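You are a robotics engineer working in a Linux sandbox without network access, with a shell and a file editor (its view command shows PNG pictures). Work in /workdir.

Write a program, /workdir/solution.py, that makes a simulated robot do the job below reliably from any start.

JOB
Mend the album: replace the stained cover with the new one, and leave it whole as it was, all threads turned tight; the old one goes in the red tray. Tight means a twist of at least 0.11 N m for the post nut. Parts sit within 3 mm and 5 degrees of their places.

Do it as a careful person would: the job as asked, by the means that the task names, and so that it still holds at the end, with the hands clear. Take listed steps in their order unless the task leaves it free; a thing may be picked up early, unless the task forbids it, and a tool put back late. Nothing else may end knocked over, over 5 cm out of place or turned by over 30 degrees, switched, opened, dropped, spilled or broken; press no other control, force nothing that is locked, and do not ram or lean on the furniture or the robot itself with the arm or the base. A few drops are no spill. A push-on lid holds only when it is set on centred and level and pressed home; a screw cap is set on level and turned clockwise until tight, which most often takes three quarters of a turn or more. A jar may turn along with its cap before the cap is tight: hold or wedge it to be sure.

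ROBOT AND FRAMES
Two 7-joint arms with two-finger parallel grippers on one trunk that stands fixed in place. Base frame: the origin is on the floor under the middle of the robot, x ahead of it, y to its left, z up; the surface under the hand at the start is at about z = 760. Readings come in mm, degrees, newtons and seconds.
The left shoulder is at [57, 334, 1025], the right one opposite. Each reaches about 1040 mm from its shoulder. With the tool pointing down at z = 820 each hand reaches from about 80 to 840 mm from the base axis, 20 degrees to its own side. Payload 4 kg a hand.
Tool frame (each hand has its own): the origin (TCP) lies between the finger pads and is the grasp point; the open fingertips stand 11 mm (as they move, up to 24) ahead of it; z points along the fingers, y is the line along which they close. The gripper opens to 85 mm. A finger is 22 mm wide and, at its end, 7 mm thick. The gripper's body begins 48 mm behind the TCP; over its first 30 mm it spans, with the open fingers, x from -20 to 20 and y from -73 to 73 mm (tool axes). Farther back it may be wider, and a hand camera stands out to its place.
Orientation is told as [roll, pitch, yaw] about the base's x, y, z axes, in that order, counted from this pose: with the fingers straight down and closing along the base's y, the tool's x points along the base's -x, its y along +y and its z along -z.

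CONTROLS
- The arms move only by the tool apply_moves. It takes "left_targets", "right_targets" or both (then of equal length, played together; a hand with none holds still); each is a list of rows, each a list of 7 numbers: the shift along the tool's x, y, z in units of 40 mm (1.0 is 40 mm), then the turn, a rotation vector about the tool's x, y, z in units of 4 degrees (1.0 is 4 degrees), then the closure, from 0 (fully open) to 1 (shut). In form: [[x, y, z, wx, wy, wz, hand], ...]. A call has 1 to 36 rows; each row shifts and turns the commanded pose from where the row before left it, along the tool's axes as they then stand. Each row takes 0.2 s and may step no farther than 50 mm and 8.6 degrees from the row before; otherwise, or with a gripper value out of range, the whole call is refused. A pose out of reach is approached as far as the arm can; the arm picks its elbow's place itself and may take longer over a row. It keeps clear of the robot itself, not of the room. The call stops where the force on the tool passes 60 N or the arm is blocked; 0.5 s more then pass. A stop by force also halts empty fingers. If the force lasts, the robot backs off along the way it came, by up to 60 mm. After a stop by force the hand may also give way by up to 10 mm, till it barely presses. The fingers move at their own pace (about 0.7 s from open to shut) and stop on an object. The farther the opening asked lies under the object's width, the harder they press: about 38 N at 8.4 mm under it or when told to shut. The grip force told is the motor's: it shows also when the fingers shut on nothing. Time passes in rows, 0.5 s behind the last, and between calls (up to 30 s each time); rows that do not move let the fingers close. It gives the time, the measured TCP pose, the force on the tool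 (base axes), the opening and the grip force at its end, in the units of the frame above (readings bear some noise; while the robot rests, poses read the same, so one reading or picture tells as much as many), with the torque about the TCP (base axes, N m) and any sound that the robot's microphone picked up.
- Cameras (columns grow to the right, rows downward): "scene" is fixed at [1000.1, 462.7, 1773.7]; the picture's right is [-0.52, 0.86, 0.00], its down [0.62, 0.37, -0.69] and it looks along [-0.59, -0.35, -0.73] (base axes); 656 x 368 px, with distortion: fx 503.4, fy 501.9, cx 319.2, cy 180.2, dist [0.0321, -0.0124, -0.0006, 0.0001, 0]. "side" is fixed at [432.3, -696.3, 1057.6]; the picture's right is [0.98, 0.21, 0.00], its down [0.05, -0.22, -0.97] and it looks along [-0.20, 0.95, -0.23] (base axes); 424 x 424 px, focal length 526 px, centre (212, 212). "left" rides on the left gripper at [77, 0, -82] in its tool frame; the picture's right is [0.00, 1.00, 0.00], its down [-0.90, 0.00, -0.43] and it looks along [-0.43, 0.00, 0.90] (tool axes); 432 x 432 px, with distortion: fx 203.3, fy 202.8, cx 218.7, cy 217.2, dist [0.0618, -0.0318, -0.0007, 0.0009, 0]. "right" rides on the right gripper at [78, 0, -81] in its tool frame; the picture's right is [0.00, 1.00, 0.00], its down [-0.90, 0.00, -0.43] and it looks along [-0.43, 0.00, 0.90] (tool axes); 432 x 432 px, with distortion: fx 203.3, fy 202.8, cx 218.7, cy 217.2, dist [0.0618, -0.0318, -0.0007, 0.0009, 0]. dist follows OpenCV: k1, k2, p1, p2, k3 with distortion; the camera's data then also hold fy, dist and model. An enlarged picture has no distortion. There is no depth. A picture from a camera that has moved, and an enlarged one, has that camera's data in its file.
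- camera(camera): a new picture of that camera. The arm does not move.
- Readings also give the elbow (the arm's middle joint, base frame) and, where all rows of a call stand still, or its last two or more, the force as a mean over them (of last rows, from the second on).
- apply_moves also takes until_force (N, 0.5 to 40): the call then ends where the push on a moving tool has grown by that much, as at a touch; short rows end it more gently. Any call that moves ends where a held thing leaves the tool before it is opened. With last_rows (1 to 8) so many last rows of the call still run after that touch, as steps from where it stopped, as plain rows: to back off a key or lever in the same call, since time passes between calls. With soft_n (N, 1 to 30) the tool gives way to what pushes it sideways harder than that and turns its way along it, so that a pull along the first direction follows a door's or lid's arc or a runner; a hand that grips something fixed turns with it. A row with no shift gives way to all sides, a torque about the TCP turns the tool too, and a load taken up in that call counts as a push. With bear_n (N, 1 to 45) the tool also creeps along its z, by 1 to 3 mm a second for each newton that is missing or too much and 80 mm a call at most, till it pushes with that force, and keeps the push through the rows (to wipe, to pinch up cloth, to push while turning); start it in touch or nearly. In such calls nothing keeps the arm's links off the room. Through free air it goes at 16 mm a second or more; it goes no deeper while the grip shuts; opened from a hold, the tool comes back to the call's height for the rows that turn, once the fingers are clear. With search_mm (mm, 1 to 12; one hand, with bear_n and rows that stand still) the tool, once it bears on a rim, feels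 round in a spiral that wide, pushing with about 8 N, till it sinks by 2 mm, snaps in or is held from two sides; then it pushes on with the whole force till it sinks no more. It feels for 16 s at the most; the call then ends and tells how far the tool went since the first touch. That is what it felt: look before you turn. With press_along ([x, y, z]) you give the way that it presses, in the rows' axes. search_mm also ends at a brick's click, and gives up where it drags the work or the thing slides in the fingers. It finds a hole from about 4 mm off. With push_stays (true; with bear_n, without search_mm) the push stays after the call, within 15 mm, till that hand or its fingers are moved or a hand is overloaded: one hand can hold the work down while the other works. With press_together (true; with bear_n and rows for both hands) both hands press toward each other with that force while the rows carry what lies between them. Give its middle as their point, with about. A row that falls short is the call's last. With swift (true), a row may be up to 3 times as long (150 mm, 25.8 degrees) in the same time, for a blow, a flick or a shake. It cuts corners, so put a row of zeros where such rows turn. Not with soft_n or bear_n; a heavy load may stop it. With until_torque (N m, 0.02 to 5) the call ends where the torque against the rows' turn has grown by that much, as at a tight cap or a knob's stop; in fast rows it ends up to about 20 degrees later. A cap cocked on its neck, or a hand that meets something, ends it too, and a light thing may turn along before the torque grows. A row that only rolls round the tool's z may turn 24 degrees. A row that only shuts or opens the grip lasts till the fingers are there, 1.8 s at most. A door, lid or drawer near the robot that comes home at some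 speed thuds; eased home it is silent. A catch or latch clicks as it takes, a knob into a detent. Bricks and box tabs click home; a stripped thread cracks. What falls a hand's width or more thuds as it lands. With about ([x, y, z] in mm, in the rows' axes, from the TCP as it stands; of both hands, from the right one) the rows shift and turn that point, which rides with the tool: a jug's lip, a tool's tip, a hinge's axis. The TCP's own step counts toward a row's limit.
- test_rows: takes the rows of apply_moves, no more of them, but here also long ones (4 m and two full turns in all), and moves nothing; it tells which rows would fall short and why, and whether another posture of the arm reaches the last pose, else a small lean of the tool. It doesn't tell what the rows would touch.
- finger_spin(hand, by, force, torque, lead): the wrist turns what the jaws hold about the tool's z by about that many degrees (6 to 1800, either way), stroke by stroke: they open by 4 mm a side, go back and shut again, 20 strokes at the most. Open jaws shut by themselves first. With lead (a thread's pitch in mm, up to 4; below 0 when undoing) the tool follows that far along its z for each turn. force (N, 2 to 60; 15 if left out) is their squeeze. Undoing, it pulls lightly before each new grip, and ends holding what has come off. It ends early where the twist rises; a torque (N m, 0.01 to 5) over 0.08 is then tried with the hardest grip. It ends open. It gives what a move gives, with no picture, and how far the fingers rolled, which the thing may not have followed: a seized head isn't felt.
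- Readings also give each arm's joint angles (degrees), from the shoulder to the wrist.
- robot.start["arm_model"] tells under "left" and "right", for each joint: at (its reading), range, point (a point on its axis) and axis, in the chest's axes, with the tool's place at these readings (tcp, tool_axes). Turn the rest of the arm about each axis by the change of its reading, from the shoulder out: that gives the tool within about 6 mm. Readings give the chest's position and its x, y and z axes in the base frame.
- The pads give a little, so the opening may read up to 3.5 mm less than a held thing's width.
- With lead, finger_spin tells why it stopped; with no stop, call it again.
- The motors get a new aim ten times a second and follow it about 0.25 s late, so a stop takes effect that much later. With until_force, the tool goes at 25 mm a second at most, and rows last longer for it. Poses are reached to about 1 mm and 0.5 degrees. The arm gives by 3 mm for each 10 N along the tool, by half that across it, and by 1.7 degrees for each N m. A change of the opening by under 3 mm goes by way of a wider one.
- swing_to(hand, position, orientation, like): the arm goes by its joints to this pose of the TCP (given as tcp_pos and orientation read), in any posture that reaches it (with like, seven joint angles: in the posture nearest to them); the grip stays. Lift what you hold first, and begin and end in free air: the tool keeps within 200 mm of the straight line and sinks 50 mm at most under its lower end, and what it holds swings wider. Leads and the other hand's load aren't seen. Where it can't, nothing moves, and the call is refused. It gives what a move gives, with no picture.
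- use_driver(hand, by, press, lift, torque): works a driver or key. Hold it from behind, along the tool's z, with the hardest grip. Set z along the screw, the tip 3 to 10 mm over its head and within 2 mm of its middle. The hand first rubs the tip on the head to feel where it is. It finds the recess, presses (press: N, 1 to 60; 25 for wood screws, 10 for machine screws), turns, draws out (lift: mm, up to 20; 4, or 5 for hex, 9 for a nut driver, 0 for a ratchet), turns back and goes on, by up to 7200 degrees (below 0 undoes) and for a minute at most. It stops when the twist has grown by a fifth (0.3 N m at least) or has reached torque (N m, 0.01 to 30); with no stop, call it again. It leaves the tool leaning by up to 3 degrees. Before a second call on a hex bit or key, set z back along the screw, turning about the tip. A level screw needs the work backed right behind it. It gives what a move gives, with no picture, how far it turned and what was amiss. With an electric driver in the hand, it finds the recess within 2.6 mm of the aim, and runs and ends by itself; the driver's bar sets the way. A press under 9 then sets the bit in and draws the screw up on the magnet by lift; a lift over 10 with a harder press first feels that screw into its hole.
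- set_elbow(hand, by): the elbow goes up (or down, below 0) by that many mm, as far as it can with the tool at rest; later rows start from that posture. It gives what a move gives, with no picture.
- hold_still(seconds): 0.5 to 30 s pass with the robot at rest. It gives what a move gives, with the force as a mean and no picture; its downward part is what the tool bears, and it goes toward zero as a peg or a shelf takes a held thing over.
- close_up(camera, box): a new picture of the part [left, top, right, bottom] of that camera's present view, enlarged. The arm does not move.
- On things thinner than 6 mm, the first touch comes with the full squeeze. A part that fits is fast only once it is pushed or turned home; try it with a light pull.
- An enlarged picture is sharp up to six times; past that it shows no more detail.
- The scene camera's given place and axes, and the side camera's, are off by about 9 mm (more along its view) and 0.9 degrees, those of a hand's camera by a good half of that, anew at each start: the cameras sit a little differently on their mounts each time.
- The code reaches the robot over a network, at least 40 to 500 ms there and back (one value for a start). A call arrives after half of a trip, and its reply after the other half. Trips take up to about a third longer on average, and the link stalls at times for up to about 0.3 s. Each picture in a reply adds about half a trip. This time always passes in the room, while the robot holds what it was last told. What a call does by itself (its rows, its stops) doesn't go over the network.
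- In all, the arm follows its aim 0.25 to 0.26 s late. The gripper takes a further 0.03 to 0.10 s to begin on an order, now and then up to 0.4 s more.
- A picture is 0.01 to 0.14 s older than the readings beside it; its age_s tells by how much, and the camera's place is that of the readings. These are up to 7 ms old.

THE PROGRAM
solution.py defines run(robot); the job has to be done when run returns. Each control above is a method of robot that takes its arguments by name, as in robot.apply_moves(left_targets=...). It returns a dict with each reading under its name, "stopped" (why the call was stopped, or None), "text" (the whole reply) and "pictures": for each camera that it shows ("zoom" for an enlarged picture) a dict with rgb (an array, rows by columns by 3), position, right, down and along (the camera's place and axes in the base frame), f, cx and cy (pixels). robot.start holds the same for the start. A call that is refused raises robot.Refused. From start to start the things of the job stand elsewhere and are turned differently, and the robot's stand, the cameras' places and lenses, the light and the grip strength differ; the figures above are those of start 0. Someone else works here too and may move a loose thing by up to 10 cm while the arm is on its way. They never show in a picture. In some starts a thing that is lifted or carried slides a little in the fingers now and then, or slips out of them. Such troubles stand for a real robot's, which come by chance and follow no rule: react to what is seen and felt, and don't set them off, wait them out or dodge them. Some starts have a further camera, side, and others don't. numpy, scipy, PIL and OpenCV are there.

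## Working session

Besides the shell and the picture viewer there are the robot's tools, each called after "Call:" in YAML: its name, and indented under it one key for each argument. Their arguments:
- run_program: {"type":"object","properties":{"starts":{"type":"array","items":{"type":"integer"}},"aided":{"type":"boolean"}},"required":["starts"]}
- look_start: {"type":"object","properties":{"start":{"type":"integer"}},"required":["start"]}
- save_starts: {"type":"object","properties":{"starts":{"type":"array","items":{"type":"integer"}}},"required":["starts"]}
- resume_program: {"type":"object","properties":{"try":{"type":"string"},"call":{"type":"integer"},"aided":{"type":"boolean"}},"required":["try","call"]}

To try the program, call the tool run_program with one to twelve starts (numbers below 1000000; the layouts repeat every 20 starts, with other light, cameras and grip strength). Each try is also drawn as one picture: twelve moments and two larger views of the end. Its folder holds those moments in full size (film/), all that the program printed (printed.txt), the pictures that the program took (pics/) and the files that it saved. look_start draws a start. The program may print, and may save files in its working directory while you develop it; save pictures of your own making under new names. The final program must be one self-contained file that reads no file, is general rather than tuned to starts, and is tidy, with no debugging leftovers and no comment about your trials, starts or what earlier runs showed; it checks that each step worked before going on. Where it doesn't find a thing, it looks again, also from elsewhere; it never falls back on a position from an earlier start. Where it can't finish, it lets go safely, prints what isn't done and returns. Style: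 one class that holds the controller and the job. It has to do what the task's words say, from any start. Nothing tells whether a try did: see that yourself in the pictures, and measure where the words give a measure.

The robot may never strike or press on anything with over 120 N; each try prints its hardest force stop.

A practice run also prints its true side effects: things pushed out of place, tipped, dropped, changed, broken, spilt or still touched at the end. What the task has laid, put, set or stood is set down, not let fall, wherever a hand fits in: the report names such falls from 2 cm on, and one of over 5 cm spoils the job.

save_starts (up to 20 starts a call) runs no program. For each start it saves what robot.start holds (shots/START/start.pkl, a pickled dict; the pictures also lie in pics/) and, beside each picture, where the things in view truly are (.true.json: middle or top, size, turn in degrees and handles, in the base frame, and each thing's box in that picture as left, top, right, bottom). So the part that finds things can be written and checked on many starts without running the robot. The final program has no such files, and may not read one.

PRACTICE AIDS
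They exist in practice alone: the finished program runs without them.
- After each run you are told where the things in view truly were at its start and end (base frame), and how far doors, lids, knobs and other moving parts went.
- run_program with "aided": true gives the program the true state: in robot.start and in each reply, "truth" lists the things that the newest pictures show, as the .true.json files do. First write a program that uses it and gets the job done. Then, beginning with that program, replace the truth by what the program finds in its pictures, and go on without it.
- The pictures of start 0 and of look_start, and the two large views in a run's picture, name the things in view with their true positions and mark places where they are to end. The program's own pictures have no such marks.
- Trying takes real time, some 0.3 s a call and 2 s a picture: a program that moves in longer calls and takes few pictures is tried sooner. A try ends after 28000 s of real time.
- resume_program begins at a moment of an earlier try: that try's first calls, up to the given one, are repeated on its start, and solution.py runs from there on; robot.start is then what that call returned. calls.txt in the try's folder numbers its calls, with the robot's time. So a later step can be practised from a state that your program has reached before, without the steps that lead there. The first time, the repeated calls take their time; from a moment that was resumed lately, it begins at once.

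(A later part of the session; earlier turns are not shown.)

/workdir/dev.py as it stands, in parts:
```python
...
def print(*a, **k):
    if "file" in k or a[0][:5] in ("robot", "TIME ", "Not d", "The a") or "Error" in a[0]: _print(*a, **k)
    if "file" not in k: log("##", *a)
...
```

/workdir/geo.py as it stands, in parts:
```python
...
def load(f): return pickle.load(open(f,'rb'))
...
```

```bash
cd /workdir && cat > t22.py <<'E'
import pickle,numpy as np
R=pickle.load(open('b21.pkl','rb'))
for use in (0,1):
    T=[];F=[]
    miss=[]
    for a,d,res in R:
        r=res[use]
        good=[x for x in r if x['err']<6 and x['q']>0.55]
        if good: T.append((a,max(good,key=lambda x:x['q'])))
        elif d<110: miss.append((a,round(d),[(x['edge'],round(x['q'],2),round(x['ends'],2),round(x['err']),round(x['lean'])) for x in r]))
        F+=[(a,x) for x in r if x['err']>=6 and x['q']>0.55]
    print('use',use,'true',len(T),'miss',len(miss),'false',len(F))
    for a,x in sorted(T,key=lambda t:t[1]['ends'])[:14]: print('  T',a,x['edge'],round(x['q'],2),round(x['ends'],2),round(x['err'],1),round(x['lean']),round(x['low']))
    for a,x in F: print('  F',a,x['edge'],round(x['q'],2),round(x['ends'],2),round(x['err'],1),round(x['lean']),round(x['low']))
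    for m in miss: print('  M',m)
E
python t22.py
```

```text
use 0 true 128 miss 0 false 211
  T ('035_start208', 49, 90) True 1.0 0.0 1.4 82 0
  T ('035_start219', 70, 90) False 0.61 0.35 5.0 18 0
  T ('031_start232', 85, 90) True 0.93 0.5 1.4 90 24
  T ('031_start232', 81, 133) False 0.78 0.6 2.2 0 33
  T ('034_start206', 56, 90) False 0.64 0.6 3.1 40 3
  T ('034_start208', 70, 136) False 0.77 0.6 1.6 23 1
  T ('034_start219', 100, 170) False 0.78 0.6 3.6 38 0
  T ('035_start202', 94, 132) False 0.74 0.6 2.0 29 0
  T ('031_start232', 70, 144) False 0.86 0.65 2.5 18 26
  T ('034_start206', 48, 60) False 0.68 0.65 1.7 45 0
  T ('031_start222', 55, 130) False 0.77 0.7 2.3 31 -1
  T ('034_start224', 52, 11) False 0.76 0.7 3.8 42 0
  T ('035_start206', 49, 131) False 0.72 0.7 1.4 30 1
  T ('035_start206', 56, 132) False 0.82 0.7 1.9 29 0
  F ('031_start220', 48, 32) False 0.63 0.35 23.5 15 25
  F ('031_start220', 55, 180) False 0.61 0.4 23.4 0 26
  F ('031_start220', 92, 146) False 0.56 0.17 40.4 16 25
  F ('031_start220', 107, 124) True 0.72 0.05 18.2 64 -1
  F ('031_start220', 111, 90) True 0.78 0.4 24.0 90 -1
  F ('031_start220', 115, 0) False 0.6 0.45 22.9 0 0
  F ('031_start220', 115, 0) False 0.66 0.4 17.2 0 0
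  F ('031_start222', 77, 0) False 0.58 0.25 25.2 0 25
  F ('031_start222', 84, 37) False 0.57 0.3 25.0 19 25
  F ('031_start224', 52, 0) False 0.59 0.32 23.7 0 25
  F ('031_start224', 63, 90) True 0.74 0.05 36.2 74 0
  F ('031_start224', 67, 90) True 0.88 0.55 24.9 90 -10
  F ('031_start224', 71, 90) True 0.83 0.65 22.4 90 1
  F ('031_start224', 75, 169) True 0.58 0.5 22.3 108 -3
  F ('031_start224', 75, 169) True 0.66 1.0 10.1 90 -12
  F ('031_start224', 97, 90) True 0.76 0.25 21.9 90 0
  F ('031_start224', 101, 51) True 0.56 0.2 40.2 76 -16
  F ('031_start227', 48, 180) False 0.6 0.5 22.6 0 25
  F ('031_start227', 73, 0) False 0.61 0.2 23.5 0 25
  F ('031_start227', 102, 90) False 0.56 0.85 10.6 16 23
  F ('031_start227', 102, 90) True 0.83 0.25 20.8 90 25
  F ('031_start227', 107, 90) True 0.75 0.5 29.6 90 25
  F ('031_start232', 55, 180) False 0.66 0.65 23.7 0 1
  F ('031_start232', 81, 133) False 0.58 0.15 26.8 30 26
  F ('031_start232', 85, 90) True 0.82 0.45 29.5 100 14
  F ('034_start202', 48, 90) True 0.78 0.15 25.6 90 0
  F ('034_start202', 52, 180) False 0.62 0.4 16.5 0 0
  F ('034_start202', 67, 0) False 0.64 0.2 113.4 0 -6
  F ('034_start202', 74, 90) True 0.74 0.75 40.9 90 -1
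  F ('034_start202', 100, 10) False 0.6 0.35 88.8 11 -6
  F ('034_start202', 100, 10) False 0.59 0.3 23.2 10 -2
  F ('034_start202', 126, 171) False 0.56 0.4 22.7 10 -4
  F ('034_start202', 133, 170) False 0.63 0.35 114.7 10 -7
  F ('034_start202', 141, 169) False 0.58 0.35 23.5 21 -1
  F ('034_start202', 157, 170) False 0.56 0.3 113.7 26 -1
  F ('034_start202', 157, 170) False 0.62 0.25 43.2 0 -1
  F ('034_start202', 198, 90) False 0.58 0.4 83.1 38 -6
  F ('034_start202', 198, 90) False 0.61 0.3 71.0 49 17
  F ('034_start202', 198, 90) True 0.81 0.55 22.0 90 0
  F ('034_start202', 203, 90) False 0.64 0.2 108.3 28 13
  F ('034_start202', 203, 90) False 0.57 0.1 50.8 24 23
  F ('034_start202', 203, 90) True 0.8 0.25 23.4 90 0
  F ('034_start204', 48, 0) True 0.69 1.0 8.5 90 -12
  F ('034_start204', 139, 90) True 0.86 0.5 13.7 90 0
  F ('034_start204', 143, 169) True 0.63 1.0 10.1 90 -12
  F ('034_start204', 147, 170) False 0.62 0.35 23.3 0 0
  F ('034_start204', 147, 170) True 0.76 0.5 112.5 116 19
  F ('034_start204', 147, 170) True 0.56 0.5 10.7 90 7
  F ('034_start204', 151, 170) False 0.62 0.4 17.6 0 1
  F ('034_start204', 151, 170) True 0.79 0.65 105.0 103 24
  F ('034_start204', 151, 170) True 0.69 1.0 9.5 90 -11
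  F ('034_start204', 175, 169) False 0.67 0.25 113.8 35 -6
  F ('034_start204', 175, 169) True 0.67 0.0 114.7 120 34
  F ('034_start206', 48, 60) True 0.83 0.8 12.2 66 -13
  F ('034_start206', 48, 60) True 0.64 0.5 29.6 96 -10
  F ('034_start206', 52, 90) True 0.77 0.45 33.9 68 -1
  F ('034_start206', 65, 90) False 0.61 0.05 319.9 46 -4
  F ('034_start206', 65, 90) False 0.96 0.5 248.4 57 27
  F ('034_start206', 69, 90) False 0.59 0.29 260.1 19 15
  F ('034_start206', 83, 90) False 0.62 0.3 388.5 30 19
  F ('034_start206', 83, 90) False 0.71 0.2 279.6 54 3
  F ('034_start208', 48, 176) False 0.59 0.3 22.1 0 2
  F ('034_start208', 52, 180) False 0.63 0.3 22.8 0 0
  F ('034_start208', 52, 180) False 0.56 0.4 76.4 36 -4
  F ('034_start208', 122, 90) False 0.71 0.5 7.0 25 1
  F ('034_start208', 122, 90) True 0.77 0.0 20.9 90 0
  F ('034_start208', 126, 90) False 0.56 0.25 38.5 33 12
  F ('034_start208', 126, 90) True 0.79 0.3 22.3 90 0
  F ('034_start208', 130, 90) False 0.68 0.65 9.8 10 12
  F ('034_start208', 130, 90) True 0.88 0.5 11.1 90 0
  F ('034_start208', 141, 90) True 0.84 0.25 19.0 90 0
  F ('034_start208', 145, 90) True 0.81 0.4 25.4 90 0
  F ('034_start214', 48, 90) False 0.74 0.35 122.5 46 23
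  F ('034_start214', 48, 90) True 0.85 0.3 14.3 90 1
  F ('034_start214', 52, 11) True 0.65 1.0 10.5 90 -12
  F ('034_start214', 56, 10) False 0.68 0.5 22.6 0 0
  F ('034_start214', 60, 90) False 0.78 0.5 10.4 12 13
  F ('034_start214', 60, 90) True 0.76 0.2 22.3 90 0
  F ('034_start214', 64, 90) True 0.7 0.25 38.2 90 0
  F ('034_start214', 68, 0) False 0.63 0.8 22.6 0 0
  F ('034_start214', 131, 4) False 0.61 0.3 23.4 0 2
  F ('034_start214', 131, 4) False 0.6 0.3 22.5 0 2
  F ('034_start214', 142, 90) False 0.69 0.6 13.9 43 14
  F ('034_start214', 142, 90) True 0.71 0.2 47.1 90 1
  F ('034_start214', 146, 90) False 0.69 0.5 7.6 0 12
  F ('034_start214', 146, 90) True 0.74 0.25 25.5 90 0
  F ('034_start219', 71, 180) False 0.6 0.55 22.7 0 1
  F ('034_start219', 93, 169) False 0.59 0.25 22.9 11 -4
  F ('034_start219', 100, 170) True 0.77 1.0 9.4 81 -12
  F ('034_start219', 100, 170) True 0.69 0.65 34.0 100 9
  F ('034_start219', 116, 90) False 0.77 0.55 10.4 11 13
  F ('034_start219', 116, 90) False 0.93 0.5 119.1 55 12
  F ('034_start219', 116, 90) True 0.7 0.65 40.7 80 0
  F ('034_start219', 120, 90) True 0.78 0.3 25.8 90 1
  F ('034_start219', 125, 90) False 0.8 0.5 7.6 52 6
  F ('034_start219', 125, 90) False 0.56 0.5 172.7 43 -2
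  F ('034_start219', 125, 90) True 0.81 0.0 27.8 90 0
  F ('034_start224', 48, 47) True 0.65 1.0 13.3 89 -13
  F ('034_start224', 52, 11) True 0.65 1.0 8.7 81 -12
  F ('034_start224', 68, 11) False 0.56 0.5 83.5 20 -7
  F ('034_start224', 68, 11) True 0.68 0.9 113.3 90 26
  F ('034_start224', 117, 0) False 0.63 0.2 77.3 20 -4
  F ('034_start224', 117, 0) True 0.59 1.0 100.1 118 -9
  F ('034_start224', 117, 0) True 0.56 1.0 107.8 112 -3
  F ('034_start226', 48, 90) True 0.9 0.15 14.0 90 1
  F ('034_start226', 56, 170) False 0.96 0.0 122.0 46 23
  F ('034_start226', 56, 170) False 0.56 0.35 32.9 40 -1
  F ('034_start226', 72, 180) False 0.96 0.0 141.9 46 28
  F ('034_start226', 72, 180) False 0.64 0.5 16.5 0 0
  F ('035_start202', 49, 90) False 0.63 0.25 7.9 15 -4
  F ('035_start202', 49, 90) False 0.9 0.35 111.5 52 20
  F ('035_start202', 49, 90) True 0.82 0.55 32.7 90 0
  F ('035_start202', 55, 90) False 0.56 0.4 190.4 39 38
  F ('035_start202', 55, 90) False 0.61 0.56 157.5 11 40
  F ('035_start202', 55, 90) True 0.69 0.45 47.0 90 1
  F ('035_start202', 62, 90) False 0.62 0.35 7.9 0 11
  F ('035_start202', 62, 90) False 0.9 0.4 112.1 51 18
  F ('035_start202', 62, 90) True 0.75 0.25 32.5 90 -1
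  F ('035_start202', 68, 90) False 0.6 0.42 178.0 0 36
  F ('035_start202', 68, 90) False 0.62 0.3 175.3 26 28
  F ('035_start202', 68, 90) True 0.72 0.4 72.9 60 31
  F ('035_start202', 72, 0) False 0.67 0.4 17.8 0 0
  F ('035_start202', 94, 132) False 0.55 0.27 37.1 29 0
  F ('035_start202', 101, 180) False 0.61 0.35 23.4 0 0
  F ('035_start202', 101, 180) False 0.63 0.55 22.8 0 0
  F ('035_start202', 101, 180) True 0.86 0.35 71.9 78 13
  F ('035_start204', 49, 10) False 0.56 0.5 22.6 20 0
  F ('035_start204', 56, 0) False 0.62 0.4 22.5 0 1
  F ('035_start204', 56, 0) True 0.72 0.0 124.3 63 31
  F ('035_start204', 56, 0) True 0.89 0.0 111.3 66 36
  F ('035_start206', 49, 131) True 0.6 0.0 36.1 63 -1
  F ('035_start206', 56, 132) False 0.57 0.2 20.4 0 -1
  F ('035_start206', 56, 132) True 0.77 1.0 119.4 96 34
  F ('035_start206', 60, 90) True 0.75 0.25 35.2 90 0
  F ('035_start206', 64, 0) False 0.6 0.35 22.5 0 0
  F ('035_start206', 64, 0) True 0.85 0.25 148.7 90 -18
  F ('035_start206', 80, 116) True 0.74 0.0 31.1 68 1
  F ('035_start206', 85, 116) False 0.56 0.0 349.6 50 -1
  F ('035_start206', 89, 116) False 0.61 0.7 224.6 24 35
  F ('035_start206', 94, 116) False 0.6 0.15 273.0 27 19
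  F ('035_start206', 103, 116) False 0.56 0.27 266.4 18 33
  F ('035_start206', 103, 116) False 0.56 0.2 192.6 39 24
  F ('035_start206', 107, 116) False 0.59 0.5 203.7 23 29
  F ('035_start206', 107, 116) False 0.58 0.2 210.1 31 32
  F ('035_start206', 107, 116) True 0.79 0.35 43.0 74 -1
  F ('035_start206', 112, 116) False 0.6 0.5 392.6 7 -6
  F ('035_start206', 121, 116) False 0.58 0.2 222.8 15 38
  F ('035_start206', 121, 116) False 0.7 0.37 215.5 36 41
  F ('035_start206', 121, 116) False 0.59 0.25 198.5 36 43
  F ('035_start206', 262, 180) False 0.7 0.44 220.4 36 0
  F ('035_start208', 49, 90) False 0.62 0.5 9.6 12 12
  F ('035_start208', 49, 90) True 0.8 0.75 24.2 85 -14
  F ('035_start208', 56, 90) True 0.82 0.15 22.1 90 0
  F ('035_start208', 60, 0) False 0.6 0.3 22.7 0 1
  F ('035_start208', 60, 0) False 0.62 0.3 23.3 0 1
  F ('035_start208', 84, 180) False 0.58 0.45 35.1 34 -1
  F ('035_start208', 84, 180) True 0.64 1.0 9.2 90 -12
  F ('035_start214', 49, 124) True 0.72 0.0 21.3 69 -3
  F ('035_start214', 56, 124) False 0.79 0.35 7.7 0 -1
  F ('035_start214', 56, 124) False 0.68 0.3 20.6 0 -2
  F ('035_start214', 56, 124) False 0.7 0.2 20.5 0 -2
  F ('035_start214', 56, 124) True 0.77 0.0 22.8 71 -3
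  F ('035_start214', 63, 124) False 0.65 0.35 19.7 0 -1
  F ('035_start214', 63, 124) True 0.77 0.25 21.0 71 -1
  F ('035_start214', 67, 90) True 0.78 0.0 18.9 90 0
  F ('035_start214', 71, 0) False 0.61 0.55 22.9 0 0
  F ('035_start214', 71, 0) False 0.64 0.35 17.4 0 0
  F ('035_start214', 125, 180) False 0.6 0.3 22.3 0 0
  F ('035_start219', 75, 90) False 0.6 0.34 272.5 20 16
  F ('035_start219', 75, 90) False 0.64 0.6 409.4 41 5
  F ('035_start219', 75, 90) False 0.71 0.0 211.0 6 50
  F ('035_start219', 82, 90) False 0.89 0.4 320.6 53 20
  F ('035_start219', 82, 90) False 0.65 0.27 272.5 13 6
  F ('035_start219', 89, 90) False 0.74 0.1 218.6 52 33
  F ('035_start219', 89, 90) False 0.55 0.16 394.1 7 37
  F ('035_start219', 94, 90) False 0.62 0.26 276.9 15 18
  F ('035_start219', 94, 90) False 0.95 0.3 220.9 59 44
  F ('035_start219', 101, 90) False 0.92 0.2 308.8 55 34
  F ('035_start219', 101, 90) False 0.57 0.4 227.0 37 36
  F ('035_start219', 108, 90) False 0.63 0.4 416.3 21 5
  F ('035_start219', 108, 90) False 0.6 0.4 277.5 0 26
  F ('035_start219', 108, 90) False 0.89 0.3 219.4 52 30
  F ('035_start219', 113, 90) False 0.66 0.5 409.2 34 4
  F ('035_start219', 113, 90) False 0.6 0.4 276.9 39 23
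  F ('035_start219', 113, 90) False 0.92 0.3 219.3 56 37
  F ('035_start224', 49, 104) False 0.58 0.8 8.9 53 8
  F ('035_start224', 49, 104) True 0.78 0.35 24.7 70 0
  F ('035_start224', 54, 104) False 0.68 0.43 190.0 10 37
  F ('035_start224', 54, 104) True 0.57 0.25 69.2 107 28
  F ('035_start224', 58, 104) False 0.61 0.4 103.5 48 5
  F ('035_start224', 63, 104) False 0.63 0.45 112.6 35 -1
  F ('035_start224', 72, 104) False 0.56 0.27 175.2 38 31
  F ('035_start224', 72, 104) False 0.62 0.0 229.4 40 32
  F ('035_start224', 72, 104) True 0.7 0.1 42.8 104 1
  F ('035_start224', 76, 104) False 0.55 0.24 188.0 42 25
  F ('035_start224', 81, 104) False 0.6 0.5 398.6 8 -5
  F ('035_start226', 49, 180) False 0.62 0.4 22.9 0 1
  F ('035_start226', 49, 180) False 0.66 0.55 17.2 0 1
  F ('035_start226', 76, 174) False 0.56 0.35 23.0 0 2
  F ('035_start226', 94, 0) False 0.62 0.3 23.3 0 0
  F ('035_start226', 94, 0) False 0.65 0.65 17.0 0 0
  F ('035_start304', 49, 180) False 0.56 0.05 36.4 6 -1
  F ('035_start304', 49, 180) False 0.63 0.35 16.1 0 0
  F ('035_start304', 72, 90) False 0.88 0.1 102.9 51 -5
  F ('035_start304', 72, 90) True 0.8 0.05 25.5 77 -1
  F ('035_start304', 79, 90) False 0.66 0.4 110.6 16 0
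  F ('035_start304', 79, 90) True 0.83 0.25 12.7 90 0
  F ('035_start304', 85, 90) False 0.67 0.3 106.6 0 25
  F ('035_start304', 85, 90) True 0.77 0.25 22.1 90 0
  F ('035_start304', 89, 0) False 0.64 0.45 23.6 0 0
  F ('035_start304', 89, 0) False 0.67 0.1 117.6 17 -7
use 1 true 128 miss 0 false 215
  T ('035_start208', 49, 90) True 1.0 0.0 1.4 82 0
  T ('034_start206', 56, 90) False 0.64 0.45 5.0 40 3
  T ('031_start232', 85, 90) True 0.93 0.5 1.4 90 24
  T ('034_start206', 48, 60) False 0.71 0.59 1.9 44 0
  T ('031_start232', 81, 133) False 0.8 0.6 2.3 29 25
  T ('035_start202', 94, 132) False 0.81 0.63 1.9 29 0
  T ('031_start232', 70, 144) False 0.86 0.65 2.5 18 26
  T ('034_start208', 70, 136) False 0.81 0.67 1.6 23 1
  T ('031_start222', 55, 130) False 0.77 0.7 2.3 31 -1
  T ('035_start206', 56, 132) False 0.82 0.7 1.9 29 0
  T ('035_start206', 49, 131) False 0.74 0.74 1.4 30 1
  T ('031_start220', 66, 147) False 0.95 0.75 0.9 16 26
  T ('031_start220', 92, 146) False 0.94 0.75 1.4 16 25
  T ('031_start222', 84, 37) False 0.89 0.75 2.0 19 25
  F ('031_start220', 48, 32) False 0.58 0.29 24.3 17 23
  F ('031_start220', 55, 180) False 0.61 0.4 23.4 0 26
  F ('031_start220', 107, 124) True 0.72 0.05 18.2 64 -1
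  F ('031_start220', 111, 90) True 0.78 0.4 24.0 90 -1
  F ('031_start220', 115, 0) False 0.6 0.45 22.9 0 0
  F ('031_start220', 115, 0) False 0.66 0.4 17.2 0 0
  F ('031_start222', 77, 0) False 0.58 0.25 25.2 0 25
  F ('031_start222', 84, 37) False 0.57 0.45 24.5 19 25
  F ('031_start224', 52, 0) False 0.59 0.32 23.7 0 25
  F ('031_start224', 63, 90) True 0.78 0.3 38.0 75 -1
  F ('031_start224', 67, 90) True 0.73 0.55 34.6 80 0
  F ('031_start224', 71, 90) True 0.83 0.65 22.4 90 1
  F ('031_start224', 75, 169) True 0.66 1.0 10.2 90 -12
  F ('031_start224', 86, 90) False 0.55 0.12 60.6 22 -7
  F ('031_start224', 97, 90) True 0.76 0.25 21.9 90 0
  F ('031_start224', 101, 51) True 0.75 1.0 15.2 101 -14
  F ('031_start227', 48, 180) False 0.6 0.5 22.6 0 25
  F ('031_start227', 73, 0) False 0.61 0.2 23.5 0 25
  F ('031_start227', 102, 90) False 0.56 0.85 10.6 16 23
  F ('031_start227', 102, 90) True 0.83 0.25 20.8 90 25
  F ('031_start227', 107, 90) False 0.57 0.4 78.2 58 1
  F ('031_start227', 107, 90) True 0.75 0.5 29.6 90 25
  F ('031_start232', 55, 180) False 0.66 0.65 23.7 0 1
  F ('031_start232', 81, 133) False 0.58 0.35 24.1 30 25
  F ('031_start232', 85, 90) True 0.82 0.45 29.5 100 14
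  F ('034_start202', 48, 90) True 0.78 0.15 25.6 90 0
  F ('034_start202', 52, 180) False 0.62 0.45 16.5 0 0
  F ('034_start202', 63, 46) False 0.57 0.31 52.3 27 -3
  F ('034_start202', 63, 46) False 0.55 0.3 43.0 27 0
  F ('034_start202', 67, 0) False 0.64 0.2 113.4 0 -6
  F ('034_start202', 74, 90) True 0.74 0.75 40.9 90 -1
  F ('034_start202', 100, 10) False 0.6 0.35 88.8 11 -6
  F ('034_start202', 100, 10) False 0.59 0.3 23.2 10 -2
  F ('034_start202', 126, 171) False 0.56 0.35 22.7 10 -4
  F ('034_start202', 133, 170) False 0.63 0.35 114.7 10 -7
  F ('034_start202', 141, 169) False 0.63 0.22 23.4 0 -1
  F ('034_start202', 157, 170) False 0.56 0.3 113.7 26 -1
  F ('034_start202', 157, 170) False 0.62 0.1 43.7 0 -1
  F ('034_start202', 198, 90) False 0.58 0.4 83.1 38 -6
  F ('034_start202', 198, 90) False 0.61 0.55 68.3 49 17
  F ('034_start202', 198, 90) True 0.81 0.55 22.0 90 0
  F ('034_start202', 203, 90) False 0.64 0.2 108.3 28 13
  F ('034_start202', 203, 90) False 0.55 0.35 71.3 47 17
  F ('034_start202', 203, 90) True 0.8 0.25 23.4 90 0
  F ('034_start204', 48, 0) False 0.56 0.32 23.2 0 0
  F ('034_start204', 48, 0) True 0.69 1.0 8.5 90 -12
  F ('034_start204', 63, 180) False 0.59 0.35 17.0 0 0
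  F ('034_start204', 139, 90) True 0.86 0.5 13.7 90 0
  F ('034_start204', 143, 169) True 0.63 1.0 10.1 90 -12
  F ('034_start204', 147, 170) False 0.62 0.39 23.3 0 0
  F ('034_start204', 147, 170) True 0.76 0.5 112.5 116 19
  F ('034_start204', 151, 170) False 0.62 0.4 23.5 0 0
  F ('034_start204', 151, 170) True 0.79 0.65 105.0 103 24
  F ('034_start204', 151, 170) True 0.69 1.0 9.5 90 -11
  F ('034_start204', 175, 169) False 0.67 0.25 113.8 35 -6
  F ('034_start204', 175, 169) True 0.67 0.0 114.7 120 34
  F ('034_start206', 48, 60) True 0.79 0.8 12.2 66 -13
  F ('034_start206', 48, 60) True 0.66 1.0 33.1 103 -17
  F ('034_start206', 52, 90) True 0.74 0.11 37.7 67 -1
  F ('034_start206', 56, 90) True 0.79 0.3 47.7 61 -7
  F ('034_start206', 65, 90) False 0.61 0.05 319.9 46 -4
  F ('034_start206', 65, 90) False 0.96 0.5 248.4 57 27
  F ('034_start206', 69, 90) False 0.59 0.29 260.1 19 15
  F ('034_start206', 83, 90) False 0.62 0.3 388.5 30 19
  F ('034_start206', 83, 90) False 0.71 0.2 279.6 54 3
  F ('034_start208', 48, 176) False 0.59 0.3 22.0 0 2
  F ('034_start208', 52, 180) False 0.62 0.3 23.0 0 0
  F ('034_start208', 59, 0) False 0.55 0.28 33.5 34 -3
  F ('034_start208', 122, 90) True 0.77 0.0 20.9 90 0
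  F ('034_start208', 126, 90) False 0.58 0.3 34.4 48 -3
  F ('034_start208', 126, 90) True 0.79 0.3 22.3 90 0
  F ('034_start208', 130, 90) False 0.59 0.21 23.6 0 -7
  F ('034_start208', 130, 90) True 0.88 0.5 11.1 90 0
  F ('034_start208', 141, 90) True 0.84 0.25 19.0 90 0
  F ('034_start208', 145, 90) True 0.79 0.22 28.1 90 -1
  F ('034_start214', 48, 90) True 0.85 0.3 14.3 90 1
  F ('034_start214', 52, 11) True 0.65 1.0 10.5 90 -12
  F ('034_start214', 56, 10) False 0.68 0.55 22.6 0 0
  F ('034_start214', 60, 90) False 0.78 0.5 10.5 12 13
  F ('034_start214', 60, 90) True 0.76 0.2 22.3 90 0
  F ('034_start214', 64, 90) True 0.7 0.25 38.2 90 0
  F ('034_start214', 68, 0) False 0.63 0.8 22.6 0 0
  F ('034_start214', 131, 4) False 0.6 0.3 22.5 0 2
  F ('034_start214', 142, 90) False 0.72 0.78 8.9 0 13
  F ('034_start214', 142, 90) True 0.71 0.2 47.1 90 1
  F ('034_start214', 146, 90) False 0.68 0.5 7.6 0 12
  F ('034_start214', 146, 90) True 0.74 0.25 25.5 90 0
  F ('034_start219', 71, 180) False 0.6 0.55 22.7 0 1
  F ('034_start219', 93, 169) False 0.62 0.25 22.9 11 -4
  F ('034_start219', 100, 170) True 0.77 1.0 9.4 81 -12
  F ('034_start219', 100, 170) True 0.56 0.4 47.2 101 9
  F ('034_start219', 116, 90) False 0.75 0.55 10.1 9 13
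  F ('034_start219', 116, 90) False 0.93 0.05 122.8 52 15
  F ('034_start219', 116, 90) True 0.7 0.65 40.7 80 0
  F ('034_start219', 120, 90) True 0.78 0.3 25.8 90 1
  F ('034_start219', 125, 90) False 0.8 0.5 7.6 52 6
  F ('034_start219', 125, 90) False 0.56 0.5 172.7 43 -2
  F ('034_start219', 125, 90) True 0.81 0.0 27.8 90 0
  F ('034_start224', 48, 47) True 0.65 1.0 13.3 89 -13
  F ('034_start224', 52, 11) True 0.65 1.0 8.7 81 -12
  F ('034_start224', 56, 10) False 0.56 0.6 55.1 29 -1
  F ('034_start224', 60, 10) False 0.58 0.25 42.7 48 16
  F ('034_start224', 68, 11) True 0.68 0.9 113.3 90 26
  F ('034_start224', 117, 0) False 0.56 0.7 77.2 18 1
  F ('034_start224', 117, 0) True 0.64 1.0 100.2 118 -9
  F ('034_start224', 117, 0) True 0.56 1.0 108.1 112 -2
  F ('034_start226', 48, 90) True 0.9 0.15 14.0 90 1
  F ('034_start226', 56, 170) False 0.96 0.0 122.0 46 23
  F ('034_start226', 72, 180) False 0.96 0.0 141.9 46 28
  F ('034_start226', 72, 180) False 0.62 0.42 22.7 0 0
  F ('035_start202', 49, 90) False 0.71 0.35 7.9 11 -4
  F ('035_start202', 49, 90) False 0.9 0.35 111.5 52 20
  F ('035_start202', 49, 90) True 0.82 0.55 32.7 90 0
  F ('035_start202', 55, 90) False 0.56 0.4 190.4 39 38
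  F ('035_start202', 55, 90) False 0.61 0.56 157.5 11 40
  F ('035_start202', 55, 90) True 0.69 0.45 47.0 90 1
  F ('035_start202', 62, 90) False 0.62 0.35 7.9 0 11
  F ('035_start202', 62, 90) False 0.9 0.4 112.1 51 18
  F ('035_start202', 62, 90) True 0.75 0.25 32.5 90 -1
  F ('035_start202', 68, 90) False 0.6 0.42 178.0 0 36
  F ('035_start202', 68, 90) False 0.62 0.3 175.3 26 28
  F ('035_start202', 68, 90) True 0.72 0.4 72.9 60 31
  F ('035_start202', 72, 0) False 0.67 0.4 17.8 0 0
  F ('035_start202', 94, 132) False 0.58 0.35 26.5 29 0
  F ('035_start202', 101, 180) False 0.61 0.35 23.4 0 0
  F ('035_start202', 101, 180) False 0.65 0.56 22.7 0 0
  F ('035_start202', 101, 180) True 0.85 0.2 74.1 79 14
  F ('035_start204', 49, 10) False 0.65 0.44 22.4 0 1
  F ('035_start204', 56, 0) False 0.64 0.45 16.6 0 0
  F ('035_start204', 56, 0) False 0.55 0.16 39.6 0 1
  F ('035_start204', 56, 0) True 0.72 0.0 124.3 63 31
  F ('035_start204', 56, 0) True 0.89 0.0 111.3 66 36
  F ('035_start206', 56, 132) False 0.59 0.2 20.5 0 -1
  F ('035_start206', 56, 132) True 0.77 1.0 119.4 96 34
  F ('035_start206', 60, 90) True 0.75 0.25 35.2 90 0
  F ('035_start206', 64, 0) False 0.6 0.35 22.5 0 0
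  F ('035_start206', 64, 0) True 0.73 0.25 149.0 82 -16
  F ('035_start206', 80, 116) True 0.74 0.0 31.1 68 1
  F ('035_start206', 85, 116) False 0.56 0.0 349.6 50 -1
  F ('035_start206', 89, 116) False 0.61 0.7 224.6 24 35
  F ('035_start206', 94, 116) False 0.6 0.15 273.0 27 19
  F ('035_start206', 103, 116) False 0.56 0.27 266.4 18 33
  F ('035_start206', 103, 116) False 0.56 0.2 192.6 39 24
  F ('035_start206', 107, 116) False 0.59 0.5 203.7 23 29
  F ('035_start206', 107, 116) False 0.58 0.2 210.1 31 32
  F ('035_start206', 107, 116) True 0.79 0.4 43.0 74 -1
  F ('035_start206', 112, 116) False 0.6 0.5 392.6 7 -6
  F ('035_start206', 121, 116) False 0.58 0.2 222.8 15 38
  F ('035_start206', 121, 116) False 0.7 0.37 215.5 36 41
  F ('035_start206', 121, 116) False 0.59 0.25 198.5 36 43
  F ('035_start206', 262, 180) False 0.7 0.44 220.4 36 0
  F ('035_start206', 262, 180) False 0.68 0.0 59.3 52 -2
  F ('035_start208', 49, 90) True 0.8 0.75 24.2 85 -14
  F ('035_start208', 56, 90) True 0.82 0.15 22.1 90 0
  F ('035_start208', 60, 0) False 0.6 0.3 22.7 0 1
  F ('035_start208', 60, 0) False 0.62 0.3 23.3 0 1
  F ('035_start208', 84, 180) False 0.59 0.38 23.1 0 0
  F ('035_start208', 84, 180) False 0.6 0.39 35.2 34 -2
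  F ('035_start208', 84, 180) True 0.64 1.0 9.2 90 -12
  F ('035_start214', 49, 124) True 0.72 0.0 21.3 69 -3
  F ('035_start214', 56, 124) False 0.78 0.4 7.7 0 -1
  F ('035_start214', 56, 124) False 0.69 0.3 20.6 0 -2
  F ('035_start214', 56, 124) False 0.7 0.2 20.5 0 -2
  F ('035_start214', 56, 124) True 0.77 0.0 22.8 71 -3
  F ('035_start214', 63, 124) False 0.67 0.35 19.7 0 -1
  F ('035_start214', 63, 124) True 0.77 0.25 21.0 71 -1
  F ('035_start214', 67, 90) True 0.78 0.0 18.9 90 0
  F ('035_start214', 71, 0) False 0.61 0.55 22.9 0 0
  F ('035_start214', 71, 0) False 0.64 0.35 17.4 0 0
  F ('035_start214', 125, 180) False 0.6 0.3 22.3 0 0
  F ('035_start219', 49, 0) False 0.58 0.25 23.1 0 -1
  F ('035_start219', 70, 90) False 0.87 0.5 7.3 39 -5
  F ('035_start219', 70, 90) True 0.82 0.07 22.3 90 0
  F ('035_start219', 75, 90) False 0.6 0.34 272.5 20 16
  F ('035_start219', 75, 90) False 0.64 0.6 409.4 41 5
  F ('035_start219', 75, 90) False 0.71 0.0 211.0 6 50
  F ('035_start219', 82, 90) False 0.89 0.4 320.6 53 20
  F ('035_start219', 82, 90) False 0.65 0.27 272.5 13 6
  F ('035_start219', 89, 90) False 0.74 0.1 218.6 52 33
  F ('035_start219', 89, 90) False 0.55 0.16 394.1 7 37
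  F ('035_start219', 94, 90) False 0.62 0.26 276.9 15 18
  F ('035_start219', 94, 90) False 0.95 0.3 220.9 59 44
  F ('035_start219', 101, 90) False 0.92 0.2 308.8 55 34
  F ('035_start219', 101, 90) False 0.57 0.4 227.0 37 36
  F ('035_start219', 108, 90) False 0.63 0.4 416.3 21 5
  F ('035_start219', 108, 90) False 0.6 0.4 277.5 0 26
  F ('035_start219', 108, 90) False 0.89 0.3 219.4 52 30
  F ('035_start219', 113, 90) False 0.66 0.5 409.2 34 4
  F ('035_start219', 113, 90) False 0.6 0.4 276.9 39 23
  F ('035_start219', 113, 90) False 0.92 0.3 219.3 56 37
  F ('035_start224', 49, 104) False 0.58 0.84 8.4 53 7
  F ('035_start224', 49, 104) True 0.78 0.35 23.2 71 0
  F ('035_start224', 54, 104) False 0.68 0.43 190.0 10 37
  F ('035_start224', 54, 104) True 0.57 0.25 69.2 107 28
  F ('035_start224', 63, 104) False 0.65 0.24 112.6 34 0
  F ('035_start224', 72, 104) False 0.56 0.27 175.2 38 31
  F ('035_start224', 72, 104) False 0.62 0.0 229.4 40 32
  F ('035_start224', 72, 104) True 0.68 0.25 37.5 103 0
  F ('035_start224', 76, 104) False 0.55 0.24 188.0 42 25
  F ('035_start224', 81, 104) False 0.6 0.5 398.6 8 -5
  F ('035_start226', 49, 180) False 0.59 0.21 32.8 0 1
  F ('035_start226', 49, 180) False 0.67 0.55 17.2 0 1
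  F ('035_start226', 76, 174) False 0.56 0.37 23.1 0 2
  F ('035_start226', 94, 0) False 0.62 0.3 23.3 0 0
  F ('035_start226', 94, 0) False 0.65 0.65 17.0 0 0
  F ('035_start304', 49, 180) False 0.62 0.5 17.9 0 0
  F ('035_start304', 49, 180) False 0.63 0.35 16.1 0 0
  F ('035_start304', 72, 90) False 0.88 0.1 102.9 51 -5
  F ('035_start304', 72, 90) True 0.79 0.1 25.6 78 -1
  F ('035_start304', 79, 90) False 0.66 0.4 110.6 16 0
  F ('035_start304', 79, 90) True 0.83 0.25 12.7 90 0
  F ('035_start304', 85, 90) False 0.67 0.3 106.6 0 25
  F ('035_start304', 85, 90) True 0.77 0.25 22.1 90 0
  F ('035_start304', 89, 0) False 0.64 0.45 23.6 0 0
  F ('035_start304', 89, 0) False 0.67 0.1 117.6 17 -7
```

```bash
cd /workdir && cat > t22.py <<'E'
import pickle,numpy as np
R=pickle.load(open('b21.pkl','rb'))
def sim(f,use,show=False):
    ok=bad=none=0;L=[]
    for a,d,res in R:
        best,b=0.7,None
        for x in res[use]:
            s=f(x)
            if s>best: best,b=s,x
            if best>0.8: break
        if b is None:
            if d<110: none+=1; L.append(('none',a))
        elif b['err']<6: ok+=1
        else: bad+=1; L.append(('bad',a,b['edge'],round(b['q'],2),b['ends'],round(b['err']),round(b['lean'])))
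    if show:
        for l in L: print('   ',*l)
    return ok,bad,none
rules={
'base':lambda x:x['q']-0.1*x['edge'],
'flat ends>=.58':lambda x:x['q']-0.1 if x['edge'] else x['q']*(x['ends']>.57),
'min(q,ends+.15) flat':lambda x:x['q']-0.1 if x['edge'] else min(x['q'],x['ends']+.15),
'min(q,ends+.25) all':lambda x:min(x['q']-0.1*x['edge'],x['ends']+.25),
'flat lean<44':lambda x:x['q']-0.1 if x['edge'] else x['q']*(x['lean']<44),
'flat lean pen':lambda x:x['q']-0.1 if x['edge'] else x['q']-0.02*max(0,x['lean']-33),
}
for k,f in rules.items(): print(k,sim(f,0),sim(f,1))
sim(rules['min(q,ends+.15) flat'],0,True)
E
python t22.py
```

```text
base (121, 15, 2) (122, 15, 1)
flat ends>=.58 (125, 1, 2) (127, 0, 1)
min(q,ends+.15) flat (125, 1, 2) (127, 0, 1)
min(q,ends+.25) all (124, 3, 2) (126, 2, 1)
flat lean<44 (123, 3, 4) (123, 3, 4)
flat lean pen (122, 2, 5) (125, 1, 3)
    bad ('034_start206', 48, 60) True 0.83 0.8 12 66
    none ('034_start206', 56, 90)
    none ('035_start219', 70, 90)
```

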